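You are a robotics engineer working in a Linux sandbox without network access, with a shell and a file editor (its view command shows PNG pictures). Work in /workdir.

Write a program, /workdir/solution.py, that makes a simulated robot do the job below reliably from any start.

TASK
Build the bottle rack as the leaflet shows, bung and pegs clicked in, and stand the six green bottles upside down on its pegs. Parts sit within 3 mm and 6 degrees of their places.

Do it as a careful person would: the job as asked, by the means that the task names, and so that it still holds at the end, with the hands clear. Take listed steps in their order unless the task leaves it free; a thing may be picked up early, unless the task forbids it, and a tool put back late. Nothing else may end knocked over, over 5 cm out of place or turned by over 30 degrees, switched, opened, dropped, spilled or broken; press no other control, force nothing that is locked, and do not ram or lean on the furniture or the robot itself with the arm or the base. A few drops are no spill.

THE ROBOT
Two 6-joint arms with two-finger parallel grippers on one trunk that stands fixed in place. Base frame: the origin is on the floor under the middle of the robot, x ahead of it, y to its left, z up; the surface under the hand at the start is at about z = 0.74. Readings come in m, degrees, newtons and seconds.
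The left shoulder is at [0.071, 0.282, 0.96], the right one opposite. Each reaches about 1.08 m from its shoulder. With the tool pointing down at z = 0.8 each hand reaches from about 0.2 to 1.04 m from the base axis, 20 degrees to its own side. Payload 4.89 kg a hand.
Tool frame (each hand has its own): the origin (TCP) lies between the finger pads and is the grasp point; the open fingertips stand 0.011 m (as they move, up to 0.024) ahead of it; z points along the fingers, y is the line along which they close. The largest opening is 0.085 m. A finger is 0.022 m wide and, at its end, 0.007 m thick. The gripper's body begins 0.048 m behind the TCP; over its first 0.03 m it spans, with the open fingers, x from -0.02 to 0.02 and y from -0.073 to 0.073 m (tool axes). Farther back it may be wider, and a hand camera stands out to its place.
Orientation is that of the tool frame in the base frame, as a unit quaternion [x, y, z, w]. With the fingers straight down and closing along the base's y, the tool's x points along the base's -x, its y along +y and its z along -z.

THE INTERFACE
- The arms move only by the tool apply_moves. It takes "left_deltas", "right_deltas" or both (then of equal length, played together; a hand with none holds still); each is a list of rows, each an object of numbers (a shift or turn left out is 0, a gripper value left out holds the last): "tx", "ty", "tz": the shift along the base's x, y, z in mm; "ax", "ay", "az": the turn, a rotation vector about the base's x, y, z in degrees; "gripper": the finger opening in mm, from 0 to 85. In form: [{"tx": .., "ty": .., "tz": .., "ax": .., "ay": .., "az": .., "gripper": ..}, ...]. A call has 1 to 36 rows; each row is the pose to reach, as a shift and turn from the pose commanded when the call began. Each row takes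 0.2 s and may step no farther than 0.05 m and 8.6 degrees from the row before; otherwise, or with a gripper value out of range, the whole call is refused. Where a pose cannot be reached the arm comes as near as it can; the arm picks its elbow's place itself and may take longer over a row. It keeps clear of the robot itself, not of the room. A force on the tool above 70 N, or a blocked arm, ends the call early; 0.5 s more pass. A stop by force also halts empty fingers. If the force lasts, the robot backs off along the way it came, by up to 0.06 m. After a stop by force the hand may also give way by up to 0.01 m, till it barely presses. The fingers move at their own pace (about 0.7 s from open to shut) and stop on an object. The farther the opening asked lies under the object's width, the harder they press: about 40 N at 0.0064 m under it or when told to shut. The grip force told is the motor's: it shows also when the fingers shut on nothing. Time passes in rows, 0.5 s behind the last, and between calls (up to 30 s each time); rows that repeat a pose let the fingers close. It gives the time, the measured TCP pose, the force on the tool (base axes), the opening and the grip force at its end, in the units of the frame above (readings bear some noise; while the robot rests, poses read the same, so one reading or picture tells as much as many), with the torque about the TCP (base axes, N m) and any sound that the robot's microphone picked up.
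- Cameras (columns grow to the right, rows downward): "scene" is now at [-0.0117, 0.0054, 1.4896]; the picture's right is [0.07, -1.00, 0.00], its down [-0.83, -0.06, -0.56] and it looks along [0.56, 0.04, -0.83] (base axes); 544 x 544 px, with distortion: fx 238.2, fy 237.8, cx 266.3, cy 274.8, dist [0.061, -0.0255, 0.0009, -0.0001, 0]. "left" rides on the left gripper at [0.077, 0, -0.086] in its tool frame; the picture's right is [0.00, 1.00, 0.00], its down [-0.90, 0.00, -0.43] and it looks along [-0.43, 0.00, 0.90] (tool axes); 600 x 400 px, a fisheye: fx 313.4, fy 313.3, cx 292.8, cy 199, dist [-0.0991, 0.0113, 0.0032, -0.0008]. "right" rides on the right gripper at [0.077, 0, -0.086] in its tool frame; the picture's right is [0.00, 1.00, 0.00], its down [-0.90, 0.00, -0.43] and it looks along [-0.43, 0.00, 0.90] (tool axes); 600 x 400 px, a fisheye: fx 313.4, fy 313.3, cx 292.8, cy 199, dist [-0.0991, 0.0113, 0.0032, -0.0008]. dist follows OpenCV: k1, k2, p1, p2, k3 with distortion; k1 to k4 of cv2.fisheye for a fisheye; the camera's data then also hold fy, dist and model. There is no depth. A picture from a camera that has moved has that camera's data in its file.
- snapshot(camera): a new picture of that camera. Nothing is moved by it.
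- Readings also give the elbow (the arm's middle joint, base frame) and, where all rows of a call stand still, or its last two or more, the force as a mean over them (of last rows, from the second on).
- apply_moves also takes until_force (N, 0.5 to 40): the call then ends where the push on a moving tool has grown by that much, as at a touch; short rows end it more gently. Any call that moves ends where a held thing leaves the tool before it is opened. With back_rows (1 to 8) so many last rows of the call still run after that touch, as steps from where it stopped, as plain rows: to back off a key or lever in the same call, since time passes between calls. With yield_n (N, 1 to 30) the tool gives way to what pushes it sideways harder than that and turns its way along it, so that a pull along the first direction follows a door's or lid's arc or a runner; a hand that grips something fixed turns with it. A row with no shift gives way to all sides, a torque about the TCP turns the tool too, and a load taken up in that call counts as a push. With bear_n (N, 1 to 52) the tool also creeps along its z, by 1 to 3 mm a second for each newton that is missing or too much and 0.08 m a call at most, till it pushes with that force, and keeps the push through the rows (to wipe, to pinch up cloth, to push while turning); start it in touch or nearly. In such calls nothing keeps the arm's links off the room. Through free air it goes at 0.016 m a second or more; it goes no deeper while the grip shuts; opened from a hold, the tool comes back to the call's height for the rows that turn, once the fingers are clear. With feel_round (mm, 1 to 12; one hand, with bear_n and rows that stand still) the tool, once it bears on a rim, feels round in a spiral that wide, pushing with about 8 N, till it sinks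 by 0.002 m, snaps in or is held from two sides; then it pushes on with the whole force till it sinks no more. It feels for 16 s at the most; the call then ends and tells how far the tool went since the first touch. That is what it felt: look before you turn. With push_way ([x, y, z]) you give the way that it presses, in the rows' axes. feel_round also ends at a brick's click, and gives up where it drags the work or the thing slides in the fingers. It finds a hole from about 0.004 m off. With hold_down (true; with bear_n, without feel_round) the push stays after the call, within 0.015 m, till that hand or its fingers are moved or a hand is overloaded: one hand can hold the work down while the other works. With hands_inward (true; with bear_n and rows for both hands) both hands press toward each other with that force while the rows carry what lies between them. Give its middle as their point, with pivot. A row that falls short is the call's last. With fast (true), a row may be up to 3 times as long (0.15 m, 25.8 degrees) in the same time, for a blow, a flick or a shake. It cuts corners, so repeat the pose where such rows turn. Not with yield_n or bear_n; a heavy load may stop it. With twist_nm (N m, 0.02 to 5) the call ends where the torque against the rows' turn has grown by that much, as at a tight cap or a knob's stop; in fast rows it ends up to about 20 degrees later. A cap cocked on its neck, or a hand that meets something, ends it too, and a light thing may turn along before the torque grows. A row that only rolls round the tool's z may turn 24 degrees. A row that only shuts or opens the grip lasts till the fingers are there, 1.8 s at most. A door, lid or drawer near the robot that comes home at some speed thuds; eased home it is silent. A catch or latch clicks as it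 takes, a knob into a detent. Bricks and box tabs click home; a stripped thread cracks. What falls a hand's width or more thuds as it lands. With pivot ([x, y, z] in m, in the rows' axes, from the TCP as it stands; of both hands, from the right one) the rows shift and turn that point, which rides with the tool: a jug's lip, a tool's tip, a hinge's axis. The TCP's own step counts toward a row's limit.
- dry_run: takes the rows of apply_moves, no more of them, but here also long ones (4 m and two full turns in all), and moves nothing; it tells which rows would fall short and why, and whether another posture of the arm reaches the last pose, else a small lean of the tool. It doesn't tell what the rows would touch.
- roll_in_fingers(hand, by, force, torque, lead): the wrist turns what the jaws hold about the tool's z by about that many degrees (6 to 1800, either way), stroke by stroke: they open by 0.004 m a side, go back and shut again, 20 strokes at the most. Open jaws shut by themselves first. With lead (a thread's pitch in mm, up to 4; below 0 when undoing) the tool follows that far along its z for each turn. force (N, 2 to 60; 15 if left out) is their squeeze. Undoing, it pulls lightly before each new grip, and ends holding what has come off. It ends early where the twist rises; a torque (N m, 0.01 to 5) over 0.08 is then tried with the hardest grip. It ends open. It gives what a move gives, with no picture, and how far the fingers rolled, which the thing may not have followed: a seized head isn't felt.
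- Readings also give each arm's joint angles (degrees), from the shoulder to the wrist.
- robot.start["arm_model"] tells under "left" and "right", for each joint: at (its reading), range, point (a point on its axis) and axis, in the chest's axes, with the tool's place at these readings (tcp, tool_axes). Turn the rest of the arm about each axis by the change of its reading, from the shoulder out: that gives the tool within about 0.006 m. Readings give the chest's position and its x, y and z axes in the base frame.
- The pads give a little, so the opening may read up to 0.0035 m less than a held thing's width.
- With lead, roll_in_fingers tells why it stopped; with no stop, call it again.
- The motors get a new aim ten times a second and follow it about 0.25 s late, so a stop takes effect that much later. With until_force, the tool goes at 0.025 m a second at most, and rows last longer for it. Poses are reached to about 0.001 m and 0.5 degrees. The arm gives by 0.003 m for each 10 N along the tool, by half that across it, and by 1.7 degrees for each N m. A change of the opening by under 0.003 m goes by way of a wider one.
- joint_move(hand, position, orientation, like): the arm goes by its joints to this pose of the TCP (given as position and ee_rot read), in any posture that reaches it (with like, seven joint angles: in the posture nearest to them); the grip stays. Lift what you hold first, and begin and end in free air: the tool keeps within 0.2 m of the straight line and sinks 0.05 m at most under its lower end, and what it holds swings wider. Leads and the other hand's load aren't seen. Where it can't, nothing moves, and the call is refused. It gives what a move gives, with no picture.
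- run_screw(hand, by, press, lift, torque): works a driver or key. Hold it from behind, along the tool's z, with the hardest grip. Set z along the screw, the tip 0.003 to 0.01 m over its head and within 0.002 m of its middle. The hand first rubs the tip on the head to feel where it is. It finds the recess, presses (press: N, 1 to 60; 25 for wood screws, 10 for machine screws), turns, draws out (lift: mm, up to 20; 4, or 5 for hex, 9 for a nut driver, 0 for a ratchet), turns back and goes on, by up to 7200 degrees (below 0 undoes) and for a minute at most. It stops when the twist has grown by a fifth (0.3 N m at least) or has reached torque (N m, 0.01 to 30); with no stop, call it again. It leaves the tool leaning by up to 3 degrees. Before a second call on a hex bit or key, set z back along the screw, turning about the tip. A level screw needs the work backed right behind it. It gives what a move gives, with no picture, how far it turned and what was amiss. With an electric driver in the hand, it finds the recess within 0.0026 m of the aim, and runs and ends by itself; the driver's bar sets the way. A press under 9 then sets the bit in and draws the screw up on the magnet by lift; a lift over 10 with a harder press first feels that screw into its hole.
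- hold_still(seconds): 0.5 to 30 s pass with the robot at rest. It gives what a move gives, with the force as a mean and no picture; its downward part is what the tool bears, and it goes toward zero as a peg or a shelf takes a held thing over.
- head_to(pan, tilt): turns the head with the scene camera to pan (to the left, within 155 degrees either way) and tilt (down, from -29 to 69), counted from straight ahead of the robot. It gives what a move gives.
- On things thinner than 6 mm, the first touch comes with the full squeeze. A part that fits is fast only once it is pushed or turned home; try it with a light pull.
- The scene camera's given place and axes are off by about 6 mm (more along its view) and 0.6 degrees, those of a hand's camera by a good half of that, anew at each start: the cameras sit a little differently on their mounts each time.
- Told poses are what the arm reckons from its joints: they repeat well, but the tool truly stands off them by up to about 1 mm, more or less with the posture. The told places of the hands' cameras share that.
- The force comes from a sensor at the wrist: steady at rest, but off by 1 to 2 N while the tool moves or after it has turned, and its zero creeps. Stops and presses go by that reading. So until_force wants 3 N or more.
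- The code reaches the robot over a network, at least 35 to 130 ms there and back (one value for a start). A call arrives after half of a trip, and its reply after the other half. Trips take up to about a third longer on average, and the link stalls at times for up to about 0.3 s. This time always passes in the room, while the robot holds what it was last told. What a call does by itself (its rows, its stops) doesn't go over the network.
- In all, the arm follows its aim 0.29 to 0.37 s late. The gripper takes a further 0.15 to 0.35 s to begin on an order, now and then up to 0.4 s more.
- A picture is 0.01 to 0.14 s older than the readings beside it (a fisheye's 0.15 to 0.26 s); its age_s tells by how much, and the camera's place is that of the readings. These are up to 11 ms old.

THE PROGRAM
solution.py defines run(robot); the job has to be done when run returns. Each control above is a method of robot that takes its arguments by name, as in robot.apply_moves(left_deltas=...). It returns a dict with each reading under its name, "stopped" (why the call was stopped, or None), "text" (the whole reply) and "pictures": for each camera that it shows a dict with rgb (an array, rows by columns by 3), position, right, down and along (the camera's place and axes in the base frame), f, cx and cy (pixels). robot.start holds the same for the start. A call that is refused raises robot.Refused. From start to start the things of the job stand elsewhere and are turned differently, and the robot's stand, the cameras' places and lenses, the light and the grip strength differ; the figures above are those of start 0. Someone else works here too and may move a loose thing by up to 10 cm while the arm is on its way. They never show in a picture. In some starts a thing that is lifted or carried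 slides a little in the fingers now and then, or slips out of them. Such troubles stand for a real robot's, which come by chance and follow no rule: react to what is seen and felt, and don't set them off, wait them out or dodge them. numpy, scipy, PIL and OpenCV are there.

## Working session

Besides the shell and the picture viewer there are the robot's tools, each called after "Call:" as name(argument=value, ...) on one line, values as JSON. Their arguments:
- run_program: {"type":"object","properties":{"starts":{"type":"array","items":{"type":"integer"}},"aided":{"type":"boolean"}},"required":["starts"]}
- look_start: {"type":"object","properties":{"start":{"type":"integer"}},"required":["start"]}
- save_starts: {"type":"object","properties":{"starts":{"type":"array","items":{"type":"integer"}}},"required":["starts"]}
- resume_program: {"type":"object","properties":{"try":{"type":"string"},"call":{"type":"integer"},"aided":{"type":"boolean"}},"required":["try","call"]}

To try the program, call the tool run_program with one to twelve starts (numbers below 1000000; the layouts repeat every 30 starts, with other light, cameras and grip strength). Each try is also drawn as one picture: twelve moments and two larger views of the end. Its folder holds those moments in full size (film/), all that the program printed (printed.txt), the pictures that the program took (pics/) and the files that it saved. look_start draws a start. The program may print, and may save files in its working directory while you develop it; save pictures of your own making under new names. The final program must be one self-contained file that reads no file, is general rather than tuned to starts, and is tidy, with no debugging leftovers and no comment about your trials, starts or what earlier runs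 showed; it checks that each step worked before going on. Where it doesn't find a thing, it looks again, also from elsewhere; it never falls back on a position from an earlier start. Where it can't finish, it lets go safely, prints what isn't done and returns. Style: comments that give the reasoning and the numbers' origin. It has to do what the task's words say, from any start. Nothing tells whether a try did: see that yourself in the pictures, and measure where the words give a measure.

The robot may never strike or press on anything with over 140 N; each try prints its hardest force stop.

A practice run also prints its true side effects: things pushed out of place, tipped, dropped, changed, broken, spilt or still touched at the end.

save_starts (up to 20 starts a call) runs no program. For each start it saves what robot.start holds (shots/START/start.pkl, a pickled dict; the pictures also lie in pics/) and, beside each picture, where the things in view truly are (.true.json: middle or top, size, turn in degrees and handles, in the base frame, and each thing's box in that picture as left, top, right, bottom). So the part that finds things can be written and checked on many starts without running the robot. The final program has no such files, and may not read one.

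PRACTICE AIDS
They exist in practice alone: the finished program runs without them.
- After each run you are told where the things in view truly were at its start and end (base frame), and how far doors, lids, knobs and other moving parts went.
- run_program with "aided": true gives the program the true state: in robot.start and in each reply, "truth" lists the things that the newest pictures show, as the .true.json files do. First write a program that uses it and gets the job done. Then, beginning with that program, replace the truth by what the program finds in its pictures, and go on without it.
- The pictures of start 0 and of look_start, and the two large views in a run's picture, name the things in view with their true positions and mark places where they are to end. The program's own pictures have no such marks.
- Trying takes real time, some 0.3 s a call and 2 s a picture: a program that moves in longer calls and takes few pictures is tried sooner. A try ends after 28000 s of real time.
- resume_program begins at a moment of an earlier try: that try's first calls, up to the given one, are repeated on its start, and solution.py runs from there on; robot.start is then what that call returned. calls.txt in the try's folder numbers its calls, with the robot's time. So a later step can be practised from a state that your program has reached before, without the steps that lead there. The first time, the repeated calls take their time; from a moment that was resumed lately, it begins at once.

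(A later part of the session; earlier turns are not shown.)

```bash
cd /workdir && ls && wc -l src/*.py && cat src/a_head.py src/b_things.py
```

```text
dev
pics
runs
shots
solution.py
src
start0
view
  100 src/a_head.py
  143 src/b_things.py
  376 src/c_vision.py
  232 src/e_arm.py
  161 src/f_bench.py
  306 src/g_job.py
 1318 total
"""Build the bottle rack as the leaflet shows and stand six bottles upside down on its pegs.

The leaflet's order is: bung, both rails, the pegs of the rail that lies to the left of the way from
the pan's middle to its drain, the other rail's pegs, and then the bottles, row by row in that order.

The right hand builds. The left hand lifts each bottle by its neck and holds it out level, and the
right hand takes it by its base, which turns it over without a hand having to go low among the others.
Things are found by laying their outlines on the hand cameras' pictures, and are looked at again from
just above before every grasp and every placing.

Lengths are in m and angles in degrees unless said otherwise. Sizes of things were measured in the
pictures; those of the hand come from the robot's description.
"""
import contextlib
import copy
from collections import namedtuple

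import cv2
import numpy as np
from scipy import ndimage
from scipy.spatial.distance import cdist
from scipy.spatial.transform import Rotation

UP = np.array([0.0, 0.0, 1.0])
TABLE_Z = 0.74
FLOOR = 0.004                         # thickness of the floors of the pan and the trays
REACH = (0.25, -0.72, 1.15, 0.72)     # x0, y0, x1, y1 of what the hands can reach
CAMERA_AT = np.array([0.077, 0.0, -0.086])
CAMERA_ALONG = np.array([-0.43, 0.0, 0.903])

# Places in the pan, whose x runs from its middle to its drain, and on a rail, whose x runs along it.
DRAIN_AT = np.array([0.046, 0.0, 0.009])
BUNG_SEAT = np.array([0.046, 0.0, 0.005])
RAIL_SEATS = ((0.0, 0.052, FLOOR), (0.0, -0.052, FLOOR))
STUDS = (0.0, -0.092, 0.092)
PEG_SEAT_Z = 0.014
BOTTLE_SEAT_Z = 0.013                 # a bottle's mouth rests on the foot of its peg


class Setback(Exception):
    """A step went wrong in a way that looking again and retrying may cure."""


# Geometry


def unit(v):
    return np.asarray(v, float) / np.linalg.norm(v)


def about(axis, degrees):
    return Rotation.from_euler(axis, degrees, degrees=True).as_matrix()


def angle_between(axes, other_axes):
    return np.degrees(Rotation.from_matrix(axes @ other_axes.T).magnitude())


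def heading_of(v):
    return float(np.degrees(np.arctan2(v[1], v[0])))


def wrap(degrees, period=360.0):
    return (degrees + period / 2) % period - period / 2


def apart(a, b):
    """Distance seen from above."""
    return float(np.hypot(a[0] - b[0], a[1] - b[1]))


def axes_along(way):
    """Axes whose z points this way and whose y is level."""
    return about("ZY", [heading_of(way), np.degrees(np.arccos(np.clip(way[2], -1, 1)))])


def pose_at(position, yaw, slant=0.0, swing=0.0):
    """A tool pose as six numbers. From fingers straight down, the tool is slanted about its
    closing line toward the heading yaw (the camera trails behind), then swung sideways."""
    return np.r_[position, yaw, slant, swing].astype(float)


def axes_of(pose):
    return about("ZXY", [pose[3], pose[5], -pose[4]]) * [-1.0, 1.0, -1.0]


def pose_of(position, axes):
    yaw, swing, slant = Rotation.from_matrix(axes * [-1.0, 1.0, -1.0]).as_euler("ZXY", degrees=True)
    return pose_at(position, yaw, -slant, swing)


def shifted(pose, by):
    return pose + np.r_[by, 0, 0, 0]


def clearance(spheres, others, slack=0.0):
    """Least distance between two sets of spheres, given as rows (x, y, z, radius),
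    if the others may stand off sideways by the slack."""
    beside = np.maximum(cdist(spheres[:, :2], others[:, :2]) - slack, 0)
    return float((np.hypot(beside, spheres[:, 2:3] - others[:, 2]) - spheres[:, 3:] - others[:, 3]).min(initial=1))


# The things


def turned_piece(profile, x=0.0):
    """Points on a convex solid of revolution, from (radius, height) pairs in mm."""
    angles = np.linspace(0, 2 * np.pi, 24, endpoint=False)
    return np.array([(x + r * np.cos(a) / 1000, r * np.sin(a) / 1000, z / 1000) for r, z in profile for a in angles])


def plate(length, width, z, corner=0.0):
    """Points round a level rectangle with rounded corners."""
    return np.vstack([turned_piece([(corner * 1000, 0)]) + (x * (length / 2 - corner), y * (width / 2 - corner), z)
                      for x in (1, -1) for y in (1, -1)])


class Kind:
    """A kind of thing: the cue that sets it off in a picture, the match that a true one exceeds, its
    outline as convex pieces above the middle of its foot, and spheres (x, y, z, radius) that cover it."""

    def __init__(self, name, cue, least_match, pieces, spheres):
        self.name, self.cue, self.least_match = name, cue, least_match
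        self.pieces, self.points, self.spheres = pieces, np.vstack(pieces), np.reshape(spheres, (-1, 4))
        self.radius, self.height = self.points[:, 1].max(), self.points[:, 2].max()


PAN = Kind("pan", "light", 0.7, [plate(0.2965, 0.200, 0.0175, 0.016)],
           [(x, y, -0.01, 0.027) for x in np.linspace(-0.125, 0.125, 9) for y in np.linspace(-0.077, 0.077, 6)])
DRAIN = Kind("drain", "dark", 0.4, [turned_piece([(6.8, 0)])], [])
RAIL = Kind("rail", "plain", 0.5,
            [plate(0.2633, 0.0451, 0.0132)] + [turned_piece([(4.2, 15.5), (4.2, 21)], x) for x in STUDS],
            [(x, y, 0.005, 0.012) for x in np.linspace(-0.122, 0.122, 15) for y in (-0.012, 0.012)])
BUNG = Kind("bung", "dark", 0.5,
            [turned_piece([(5, 0), (6.5, 2), (6.5, 7)]), turned_piece([(11, 6.5), (10.8, 9.5)]),
             turned_piece([(6, 10), (6, 23.2)])],
            [(0, 0, 0.0105, 0.011), (0, 0, 0.018, 0.007)])
PEG = Kind("peg", "red", 0.45,
           [turned_piece([(14.6, 0.3), (14.7, 11.6)]), turned_piece([(7.1, 11), (7.1, 66), (3, 79.2)])],
           [(0, 0, 0.010, 0.016)] + [(0, 0, z, 0.008) for z in (0.03, 0.04, 0.05, 0.06, 0.072)])
BOTTLE = Kind("bottle", "green", 0.45,
              [turned_piece([(24.5, 1), (26.6, 3), (26.8, 86), (24.8, 96), (20, 106), (13, 118)]),
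               turned_piece([(12.7, 118), (12.4, 149.5)])],
              [(0, 0, z, 0.029) for z in (0.025, 0.045, 0.07, 0.09)] + [(0, 0, z, 0.016) for z in (0.12, 0.138)]
              + [(x, y, 0.012, 0.015) for x in (0.011, -0.011) for y in (0.011, -0.011)])
# An A3 sheet that leans back by 22 degrees on a tent-shaped stand.
LEAFLET = Kind("leaflet", "light", 0.65, [(plate(0.297, 0.42, 0) + (0.1485, 0, 0)) @ about("y", 68)],
               [(0.11 + side * (0.088 - 0.4 * z), y, z, 0.024) for side in (1, -1)
                for y in np.linspace(-0.19, 0.19, 13) for z in np.linspace(0.01, 0.26, 9)])
PADS = Kind("open finger pads", "edge", 0.7,
            [np.vstack([plate(0.022, 0.0375, side * y, 0.004)[:, [0, 2, 1]] for y in (0.0425, 0.0493)])
             + UP * (0.011 - 0.0375 / 2) for side in (1, -1)], [])
ROUND = (BUNG, PEG, BOTTLE)


class Thing:
    """Where a thing is believed to be: the middle of its foot, and its axes."""

    def __init__(self, kind, foot, axes=np.eye(3)):
        self.kind, self.foot, self.axes = kind, np.array(foot, float), axes
        self.match = self.seen = 0.0
        self.lost = False

    def at(self, local):
        return self.foot + np.asarray(local) @ self.axes.T

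    def along(self, height):
        return self.at(UP * height)

    @property
    def middle(self):
        return self.along(self.kind.height / 2)

    @property
    def yaw(self):
        return heading_of(self.axes[:, 0])

    @property
    def tilt(self):
        return float(np.degrees(np.arccos(np.clip(self.axes[2, 2], -1, 1))))

    @property
    def lowest(self):
        return min(self.foot[2], self.at(self.kind.points)[:, 2].min())

    @property
    def convincing(self):
        return self.match > self.kind.least_match

    @property
    def certain(self):
        return self.match > self.kind.least_match + 0.15

    def spheres(self):
        return np.c_[self.at(self.kind.spheres[:, :3]), self.kind.spheres[:, 3]]

    def carried(self, origin, axes):
        """The thing as seen from outside the frame (origin, axes) in which it is given."""
        return Thing(self.kind, origin + axes @ self.foot, axes @ self.axes)

    def relative_to(self, origin, axes):
        return self.carried(-axes.T @ origin, axes.T)

    def turned(self, turn, pivot):
        return self.carried(pivot - turn @ pivot, turn)

    def become(self, other):
        self.foot, self.axes, self.lost = other.foot, other.axes, False


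def spheres_of(things):
    return np.vstack([np.empty((0, 4))] + [thing.spheres() for thing in things])


def fingertip(gap):
    """How far the fingertips stand ahead of the TCP: they swing on 57 mm links,
    from 24 mm when shut to 11 mm when fully open."""
    return 0.024 - 0.057 + np.sqrt(0.057 ** 2 - (gap / 2 - 0.005) ** 2)


def hand_pieces(gap):
    """What a hand's camera sees of it, as convex pieces in the tool frame: fingers, links and palm."""
    tip, half = fingertip(gap), gap / 2
    outlines = [(0.0115, [(half, tip), (half + 0.008, tip), (half + 0.014, tip - 0.018),
                          (half + 0.014, tip - 0.04), (half, tip - 0.04)]),
                (0.019, [(half + 0.001, tip - 0.038), (half + 0.034, tip - 0.038), (0.075, -0.07),
                         (0.075, -0.085), (0.006, -0.085)]),
                (0.021, [(0, -0.055), (0.03, -0.055), (0.03, -0.085), (0, -0.085)])]
    return [np.array([(x, side * y, z) for y, z in outline for x in (depth, -depth)])
            for depth, outline in outlines for side in (1, -1)]


def hand_spheres(gap):
    """Spheres that cover a hand, in the tool frame: camera, body, and then the fingers with their links."""
    tip, half = fingertip(gap), gap / 2
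    spheres = [(0.082, 0, -0.100, 0.020), (0.055, 0, -0.115, 0.014), (-0.042, 0, -0.104, 0.026),
               (0, 0, -0.075, 0.028), (0, 0, -0.115, 0.040), (0, 0, -0.160, 0.042), (0, 0, -0.200, 0.042)]
    for side in (1, -1):
        for x in (0.005, -0.005):
            spheres += [(x, side * (half + 0.005), tip - back, 0.007) for back in (0.006, 0.018, 0.030)]
        spheres += [(0, side * (half + 0.017), tip - 0.052, 0.017),
                    (0, side * (half / 2 + 0.037), -0.054, 0.017), (0, side * 0.055, -0.078, 0.018)]
    return np.array(spheres)
```

```bash
cd /workdir && cat src/c_vision.py
```

```text
# Seeing


def ramp(values, low, high):
    return np.clip((values - low) / (high - low), 0, 1)


def sample(image, pixels):
    """Bilinear lookup at a rows-by-columns array of pixel places; zero outside the picture."""
    return cv2.remap(image, pixels.astype(np.float32), None, cv2.INTER_LINEAR)


class View:
    """One picture of a hand's camera, with its place and the cue maps derived from it."""

    def __init__(self, picture, tcp, tool_axes, gap):
        self.tool = tcp, tool_axes
        self.origin = np.array(picture["position"])
        self.axes = np.array([picture[name] for name in ("right", "down", "along")]).T
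        self.told = tool_axes.T @ (self.origin - tcp), tool_axes.T @ self.axes
        self.focal = np.array([picture["f"], picture["fy"]])
        self.centre = np.array([picture["cx"], picture["cy"]])
        self.distortion = np.r_[np.array(picture["dist"])[::-1], 1.0]
        self.hand = [tcp + piece @ tool_axes.T for piece in hand_pieces(gap)]
        # Ratios of colours do not change with exposure; the 12 keeps the grain out of black.
        self.image = cv2.GaussianBlur(np.float32(picture["rgb"]), (0, 0), 0.7) + 12
        logs = np.log(self.image)
        red, green, blue = logs.transpose(2, 0, 1)
        # Counting blueness as brightness sets the black bung off from the blue table as well as from a tray.
        bright = 2 * blue - red
        darkness = cv2.morphologyEx(bright, cv2.MORPH_BLACKHAT, np.ones((61, 61), np.uint8))
        # Log ratios: pegs over 0.8 and wood 0.3; glass over 0.2; the table 0.6; grey things under 0.1.
        self.cues = {"red": ramp(red - np.maximum(green, blue), 0.3, 0.8),
                     "green": ramp(green - np.maximum(red, blue), 0.05, 0.2),
                     "blue": ramp(blue - red, 0.2, 0.4),
                     "dark": ramp(darkness, 0.5, 1.0) * ramp(np.maximum(red, green) - blue, 0.5, 0.3)}

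    def calibrate(self, pads):
        """Place the camera so that the pads, which seem to stand as given in the tool frame, stand true."""
        (tcp, tool_axes), (origin, axes) = self.tool, self.told
        self.origin = tcp + tool_axes @ pads.axes.T @ (origin - pads.foot)
        self.axes = tool_axes @ pads.axes.T @ axes

    def project(self, points):
        local = (points - self.origin) @ self.axes
        radius = np.hypot(local[..., 0], local[..., 1]) + 1e-9
        angle = np.minimum(np.arctan2(radius, local[..., 2]), 1.5)
        scale = angle * np.polyval(self.distortion, angle ** 2) / radius
        return self.centre + self.focal * local[..., :2] * scale[..., None]

    def faces(self, thing):
        return unit(thing.middle - self.origin) @ self.axes[:, 2] > 0.4

    def rim(self, piece):
        """Points on a convex piece's outline, some four pixels apart, and their outward normals."""
        rays = piece - self.origin
        ahead = unit(rays.mean(0))
        across = unit(np.cross(self.axes[:, 1], ahead))
        flat = rays @ np.c_[across, np.cross(ahead, across)] / np.maximum(rays @ ahead, 1e-3)[:, None]
        corners = piece[cv2.convexHull(np.float32(flat), returnPoints=False)[:, 0]]
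        sides = np.roll(corners, -1, 0) - corners
        normals = np.cross(sides, corners - self.origin)
        sizes = np.linalg.norm(normals, axis=1) + 1e-12
        ends = np.r_[0, np.cumsum(self.focal[0] * sizes / ((corners + sides / 2 - self.origin) ** 2).sum(1))]
        count = int(np.clip(ends[-1] / 4, 16, 400))
        place = np.interp((np.arange(count) + 0.5) * ends[-1] / count, ends, np.arange(len(ends)))
        side = place.astype(int)
        return corners[side] + (place - side)[:, None] * sides[side], (normals / sizes[:, None])[side]

    def cover(self, pieces):
        mask = np.zeros(self.image.shape[:2], np.float32)
        for piece in pieces:
            cv2.fillPoly(mask, [np.int32(self.project(self.rim(piece)[0]) * 16)], 1.0, shift=4)
        return mask

    def silhouette(self, things):
        return self.cover([thing.at(piece) for thing in things if self.faces(thing) for piece in thing.kind.pieces])

    def clear(self, things):
        """Where the picture shows something other than the lens's border, the hand and these things."""
        lens = np.zeros(self.image.shape[:2], np.float32)
        cv2.circle(lens, tuple(int(c) for c in self.centre), int(0.98 * self.focal[0]), 1.0, -1)
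        free = lens * (1 - self.cover(self.hand)) * (1 - self.silhouette(things))
        return cv2.erode(free, np.ones((5, 5), np.uint8), borderValue=0)

    def clear_for(self, thing, others):
        """Where nothing hides the thing or, being of its kind, blends with it."""
        def in_the_way(other):
            if other.kind not in ROUND:
                return other.foot[2] > thing.foot[2] + 0.02
            nearer = np.linalg.norm(other.middle - self.origin) < np.linalg.norm(thing.middle - self.origin)
            return nearer or other.kind is thing.kind or thing.kind not in ROUND
        return self.clear(filter(in_the_way, others))

    def colour_in(self, thing, clear):
        """How many of the thing's pixels show its colour, and how many are in sight."""
        inside = self.silhouette([thing]) * clear
        return np.array([(inside * self.cues[thing.kind.cue]).sum(), inside.sum()])

    def lacks(self, thing, others):
        """Whether a bung, peg or bottle is plainly not where it is believed to be."""
        clear = self.clear_for(thing, others)
        coloured, in_sight = self.colour_in(thing, clear)
        return sample(clear, self.project(thing.spheres()[None, :, :3])).mean() > 0.5 and coloured < 0.35 * in_sight

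    def edges(self, thing, clear, reach):
        """For each visible point of the thing's outline: its place, its normal, a pixel's size there, how
        much the picture looks like that outline at each pixel step along the normal, whether it is on a
        stud, and its share of the whole outline."""
        rims = [self.rim(thing.at(piece)) for piece in thing.kind.pieces]
        points, normals = (np.vstack(part) for part in zip(*rims))
        stud = (np.arange(len(points)) >= len(rims[0][0])) & (thing.kind is RAIL)
        pixel = np.linalg.norm(points - self.origin, axis=1) / self.focal[0]
        steps = np.arange(-reach - 8, reach + 9)
        pixels = self.project(points[:, None] + steps[:, None] * (normals * pixel[:, None])[:, None])
        cue, colour = thing.kind.cue, sample(self.image, pixels)
        rise = np.gradient(colour, axis=1) / (colour.mean((1, 2), keepdims=True) + 1)
        # The divisors are the relative change per pixel that counts as half an edge; grain makes 0.01.
        if cue == "dark":
            contrast = np.maximum(rise[..., 2], 0) / 0.14
        elif cue == "light":
            contrast = np.maximum(-rise[..., 0], 0) / 0.07
        else:
            contrast = np.abs(rise).max(2) / 0.05
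        response = contrast ** 2 / (1 + contrast ** 2)
        # Thinning puts a strong edge, which saturates over several pixels, at its steepest place.
        steepest = ndimage.maximum_filter1d(contrast, 3, axis=1)
        response *= (contrast / (steepest + 1e-6)) ** 3
        if cue == "plain":
            # A rail's top is featureless, so an edge that lies beyond another belongs to its shadow.
            passed = np.maximum.accumulate(response * (contrast >= steepest), axis=1)
            response[~stud, 2:] *= 1 - passed[~stud, :-2]
        elif cue in ("red", "green"):
            # Glass mirrors its surroundings where the view grazes it, so other edges count too, but less.
            fading = ramp(-np.gradient(sample(self.cues[cue], pixels), axis=1), 0.05, 0.4)
            response = np.maximum(fading, response * (0.6 if cue == "green" else 0.35))
        free = sample(clear, pixels)
        outer = np.ones(len(points), bool)
        if thing.kind in ROUND:
            outer = sample(self.silhouette([thing]), pixels)[:, steps == 2].ravel() < 0.5
        shown = outer & (free[:, steps == 0].ravel() > 0.5)
        parts = points, normals, pixel, (response * free)[:, 8:-8], stud, outer / max(outer.sum(), 1)
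        return [part[shown] for part in parts]


def fit(guess, views, spread, others=(), blur=4.0, pivot=None, frame=np.eye(3)):
    """Move a thing's model until its outline lies on the pictures' edges. The spread says how far
    the guess may be off: mm along and degrees about the frame's axes. Edges attract from about blur
    pixels at first, and from one pixel in the end. The result tells how many whole outlines were in
    sight (seen), and how well edges and colour agree with them (match, 0 to 1)."""
    pivot = guess.middle if pivot is None else pivot
    scale = np.r_[np.array(spread[:3]) / 1000, np.radians(spread[3:])]
    views = [view for view in views if view.faces(guess)]
    clears = [view.clear_for(guess, others) for view in views]
    change, thing = np.zeros(7), Thing(guess.kind, guess.foot, guess.axes)
    if not views:
        return thing
    for width in np.geomspace(blur, 1.0, 4).tolist() + [1.0]:
        reach = int(2.5 * width + 2)
        steps = np.arange(-reach, reach + 1)
        found = [view.edges(thing, clear, reach) for view, clear in zip(views, clears)]
        points, normals, pixel, response, stud, share = (np.concatenate(part) for part in zip(*found))
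        # The seventh unknown lets the outline swell by half a pixel or so, as glare and blur make it do.
        slope = np.c_[np.c_[normals @ frame, np.cross(points - pivot, normals) @ frame] * scale / pixel[:, None],
                      np.full(len(points), 0.5)]
        offset = slope[:, :6] @ change[:6]
        for _ in range(5):
            pull = response * np.exp(-0.5 * ((steps - (slope @ change - offset)[:, None]) / width) ** 2)
            total = pull.sum(1) + 1e-9
            # Each point is good to half a pixel, but eight neighbours err alike and count as one.
            weight = total / (total + 0.5) / (8 * 0.5 ** 2 * width)
            change = np.linalg.solve(np.eye(7) + slope.T * weight @ slope,
                                     slope.T @ (weight * (pull @ steps / total + offset)))
        turn = Rotation.from_rotvec(frame @ (change[3:6] * scale[3:])).as_matrix()
        thing = guess.carried(pivot + frame @ (change[:3] * scale[:3]) - turn @ pivot, turn)
    on_edge = ramp(pull.max(1), 0.1, 0.4)
    thing.seen, thing.match = float(share.sum()), float(on_edge[~stud].sum() / max((~stud).sum(), 8))
    if stud.any():
        # Any two parallel edges look like a rail; only the studs tell.
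        thing.match *= min(1.0, 0.3 + float(on_edge[stud].mean()))
    if guess.kind.cue in views[0].cues:
        coloured, in_sight = sum(view.colour_in(thing, clear) for view, clear in zip(views, clears))
        thing.match *= float(coloured / (in_sight + 1))
    return thing


def best_fit(guesses, *arguments, **options):
    """The best of several fits; the first guess is the likeliest, so the others must do clearly better."""
    fits = [fit(guess, *arguments, **options) for guess in guesses]
    return max(fits, key=lambda thing: thing.match + 0.03 * (thing is fits[0]))


def refit(thing, view, others):
    """Measure anew where a thing stands on what it rests on; it is found from about 10 mm off."""
    turn = 0 if thing.kind in ROUND and not 20 < thing.tilt < 160 else 6 if thing.kind in ROUND else 1
    guesses = [Thing(thing.kind, thing.foot + about("z", thing.yaw) @ (x, y, 0), thing.axes)
               for x, y in [(0, 0)] + [(x, y) for x in (0.004, -0.004) for y in (0.004, -0.004)]]
    return best_fit(guesses, [view], (3, 3, 0, 0, 0, turn), others, blur=2.5 if thing.kind is RAIL else 5)


def seeming_pads(views):
    """Where one hand's open pads seem to be in the tool frame. The camera sits some 4 mm off its told
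    place, while the pads' true place is known, so this is the camera's calibration."""
    views = [copy.copy(view) for view in views]
    for view in views:
        (view.origin, view.axes), view.hand = view.told, hand_pieces(0.085)[2:]
    guesses = [Thing(PADS, (0, y, z)) for y in (0, -0.004, 0.004) for z in (0, -0.006, 0.006)]
    return best_fit(guesses, views, (4, 4, 4, 0.2, 0.2, 0.2), blur=6)


def rest(thing, views, others):
    """Put a thing on the table or on a tray's or the pan's floor, by the colour round it: the 4 mm between
    them is less than the pictures' parallax tells well. What is clearly higher rests on something else."""
    reach = thing.kind.radius + 0.007
    ring = np.array([thing.middle + about("z", yaw) @ (reach, 0, 0) for yaw in range(0, 360, 15)])
    if thing.kind is RAIL:
        ring = thing.at([(x, y, 0) for x in np.linspace(-0.12, 0.12, 12) for y in (reach, -reach)])
    ring[:, 2] = TABLE_Z
    votes, voters = poll(views, "blue", ring[None], [thing] + [other for other in others if other.kind in ROUND])
    sink = thing.lowest - TABLE_Z - FLOOR * (votes.sum() < 0.3 * voters.sum())
    if sink < 0.007:
        thing.foot = thing.foot - UP * sink
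    return thing


def grid(area, step, height):
    """Points over the area (x0, y0, x1, y1) at a height above the table."""
    x, y = np.meshgrid(np.arange(area[0], area[2], step), np.arange(area[1], area[3], step), indexing="ij")
    return np.float32(np.dstack([x, y, np.full_like(x, TABLE_Z + height)]))


def poll(views, cue, points, hiding):
    """In how many pictures each point shows the cue, and in how many it is in sight."""
    votes, voters = 0, 0
    for view in views:
        clear, pixels = view.clear(hiding), view.project(points.reshape(-1, *points.shape[-2:]))
        votes, voters = votes + sample(view.cues[cue] * clear, pixels), voters + sample(clear, pixels)
    return votes.reshape(points.shape[:-1]), voters.reshape(points.shape[:-1])


def vote(*question):
    """The share of the pictures, counted as two at least, in which each point shows the cue."""
    votes, voters = poll(*question)
    return votes / (np.maximum(voters, 2) + 0.2)


def overlaps(thing, others):
    rivals = [other for other in others if other.kind is thing.kind or {other.kind, thing.kind} <= set(ROUND)]
    return clearance(thing.spheres(), spheres_of(rivals)) < -0.008


def flat_guesses(kind, views, area, others):
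    """The likeliest places of a flat thing. The pictures' edges are laid on a map of the table, as
    unit complex numbers at twice their angle so that contrast does not matter, and the thing's outline
    is slid over that map at each yaw."""
    step, edge_height = 0.0025, kind.points[:, 2].min()
    points = grid(area, step, edge_height + FLOOR * (kind is RAIL))
    edges, voters = 0, 0
    for view in views:
        pixels = view.project(points)
        clear = sample(view.clear([other for other in others if other.kind in ROUND]), pixels)
        clear = cv2.erode(clear, np.ones((7, 7), np.uint8))
        logs = cv2.GaussianBlur(sample(np.log(view.image), pixels), (0, 0), 0.8)
        doubled = ((np.gradient(logs, axis=0) + 1j * np.gradient(logs, axis=1)) ** 2).mean(2)
        edges, voters = edges + clear * doubled / (np.abs(doubled) + 0.04 ** 2), voters + clear
    edges = edges / np.maximum(voters, 1.5)
    half = int(np.linalg.norm(kind.points[:, :2], axis=1).max() / step) + 3
    score, best_yaw = np.zeros(edges.shape), np.zeros(edges.shape)
    # The leaflet faces its reader; the others look alike after half a turn.
    for yaw in range(-45, 46, 2) if kind is LEAFLET else range(-90, 90, 2):
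        drawing = np.zeros((2 * half + 1, 2 * half + 1), np.uint8)
        for number, piece in enumerate(kind.pieces):
            hull = cv2.convexHull(np.int32(((piece @ about("z", yaw).T)[:, 1::-1] / step + half) * 16))
            cv2.fillConvexPoly(drawing, hull, 0 if number else 255, cv2.LINE_AA, shift=4)
        drawing = cv2.GaussianBlur(np.float32(drawing), (0, 0), 0.7)
        outline = (np.gradient(drawing, axis=0) + 1j * np.gradient(drawing, axis=1)) ** 2
        outline /= np.abs(outline).sum()
        agreement = sum(cv2.filter2D(np.float32(part(edges)), -1, np.float32(part(outline)),
                                     borderType=cv2.BORDER_CONSTANT) for part in (np.real, np.imag))
        best_yaw[agreement > score] = yaw
        score = np.maximum(score, agreement)
    peaks = np.argwhere((score == ndimage.maximum_filter(score, int(kind.radius / step / 2) + 1)) & (score > 0.1))
    peaks = sorted(map(tuple, peaks), key=lambda cell: -score[cell])[:6 if kind is PAN else 20]
    return [Thing(kind, points[cell] - UP * edge_height, about("z", best_yaw[cell])) for cell in peaks]


def fit_aslant(rail, views, others):
    """Fit a rail that may have come to lie on a rim or on another thing."""
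    for rises, blur in (((0.004, 0.012, 0.020), 5), ((0,), 2.5)):
        guesses = [Thing(RAIL, rail.foot + UP * rise, rail.axes) for rise in rises]
        rail = best_fit(guesses, views, (6, 6, 6, 10, 4, 3), others, blur=blur, frame=rail.axes)
    return rail


def find_flat(kind, views, area, others, count):
    """Up to count pans, rails or leaflets besides the others."""
    spread = {PAN: (5, 5, 0, 0, 0, 2), RAIL: (4, 4, 2, 0, 0, 2), LEAFLET: (10, 20, 0, 0, 1, 3)}[kind]
    fits = [fit(guess, views, spread, others, blur=2.5 if kind is RAIL else 4)
            for guess in flat_guesses(kind, views, area, others)]
    found = []
    while len(found) < count:
        fits = sorted((thing for thing in fits if thing.seen > 1 and not overlaps(thing, others + found)),
                      key=lambda thing: -thing.match)
        best = fits[0] if fits else Thing(kind, np.zeros(3))
        if kind is RAIL and not best.certain:
            aslant = [fit_aslant(thing, views, others) for thing in fits[:6]]
            best = max([best] + [thing for thing in aslant if not overlaps(thing, others + found)],
                       key=lambda thing: thing.match + 0.08 * (thing is best))
        if not best.convincing:
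            break
        found.append(best)
    return found


def fit_fallen(kind, cloud, views, others):
    """Fit a thing that may lie in any way within a cloud of points. Tried are: upright, along the cloud's
    longest extent, and level along that of its low part, since a few pictures leave a cloud too tall."""
    low = cloud[cloud[:, 2] < cloud[:, 2].min() + kind.radius]
    lies = [(cloud, UP)]
    if kind is BUNG:
        # It is as wide as it is long. It lies on its flange and plug, or on its flange and knob.
        lies += [(low, about("ZY", [yaw, tilt])[:, 2]) for yaw in range(0, 360, 45) for tilt in (57, 110)]
    else:
        for part, weights in ((cloud, 1), (low, (1, 1, 0))):
            longest = np.linalg.svd((part - part.mean(0)) * weights, full_matrices=False)[2][0]
            lies += [(part, longest), (part, -longest)]
    spread = (10, 10, 10, 15, 15, 15)
    guesses = [Thing(kind, part.mean(0) - way * 0.42 * kind.height, axes_along(way)) for part, way in lies]
    thing = best_fit([fit(guess, views, spread, others, blur=8) for guess in guesses], views, spread, others)
    thing.axes = axes_along(UP if thing.tilt < 8 else thing.axes[:, 2])
    return thing


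def find_round(kind, views, area, others, count):
    """Up to count bungs, pegs or bottles besides the others, standing or fallen. Points in space that
    show the thing's colour in all pictures suggest where to try its model."""
    step = kind.radius / 3
    levels = np.array([grid(area, step, z) for z in np.linspace(FLOOR + step, kind.height + 0.01, 7)])
    untried = np.ones(levels.shape[1:3])
    found, votes = [], None
    for _ in range(count + 10):
        known = others + found
        if votes is None:
            # The leaflet is left out with the known things, as its drawings have the real things' colours.
            votes = vote(views, kind.cue, levels, [other for other in known if other.kind not in (PAN, RAIL)])
        column = ndimage.gaussian_filter(votes.mean(0), 1)
        if kind is BUNG:
            # Shadows are dark too, but not so compact.
            column -= ndimage.gaussian_filter(column, 4)
        column *= untried
        i, j = np.unravel_index(column.argmax(), column.shape)
        if column[i, j] < 0.06 or sum(thing.certain for thing in found) >= count:
            break
        untried[np.linalg.norm(levels[0] - levels[0, i, j], axis=2) < 1.5 * kind.radius] = 0
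        thing = fit(Thing(kind, np.r_[levels[0, i, j, :2], TABLE_Z + FLOOR / 2]), views, (8, 8, 5, 0, 0, 0), known)
        labels = ndimage.label(votes > 0.75 * votes[:, i, j].max())[0]
        near = np.linalg.norm(levels[..., :2] - levels[0, i, j, :2], axis=3) < kind.height
        cloud = levels[near & (labels == labels[:, i, j].max())]
        if thing.match < kind.least_match + 0.25 and len(cloud) > 3:
            fallen = fit_fallen(kind, cloud, views, known)
            thing = fallen if fallen.match > thing.match + 0.08 else thing
        if thing.convincing and thing.seen > 1 and not overlaps(thing, known):
            found.append(thing)
            votes = None
    return sorted(found, key=lambda thing: -thing.match)[:count]


def find(kind, views, area, others, count=1):
    found = (find_round if kind in ROUND else find_flat)(kind, views, area, others, count)
    return [thing if kind in (PAN, LEAFLET) else rest(thing, views, others) for thing in found]


def drain_of(pan):
    return Thing(DRAIN, pan.at(DRAIN_AT))
```

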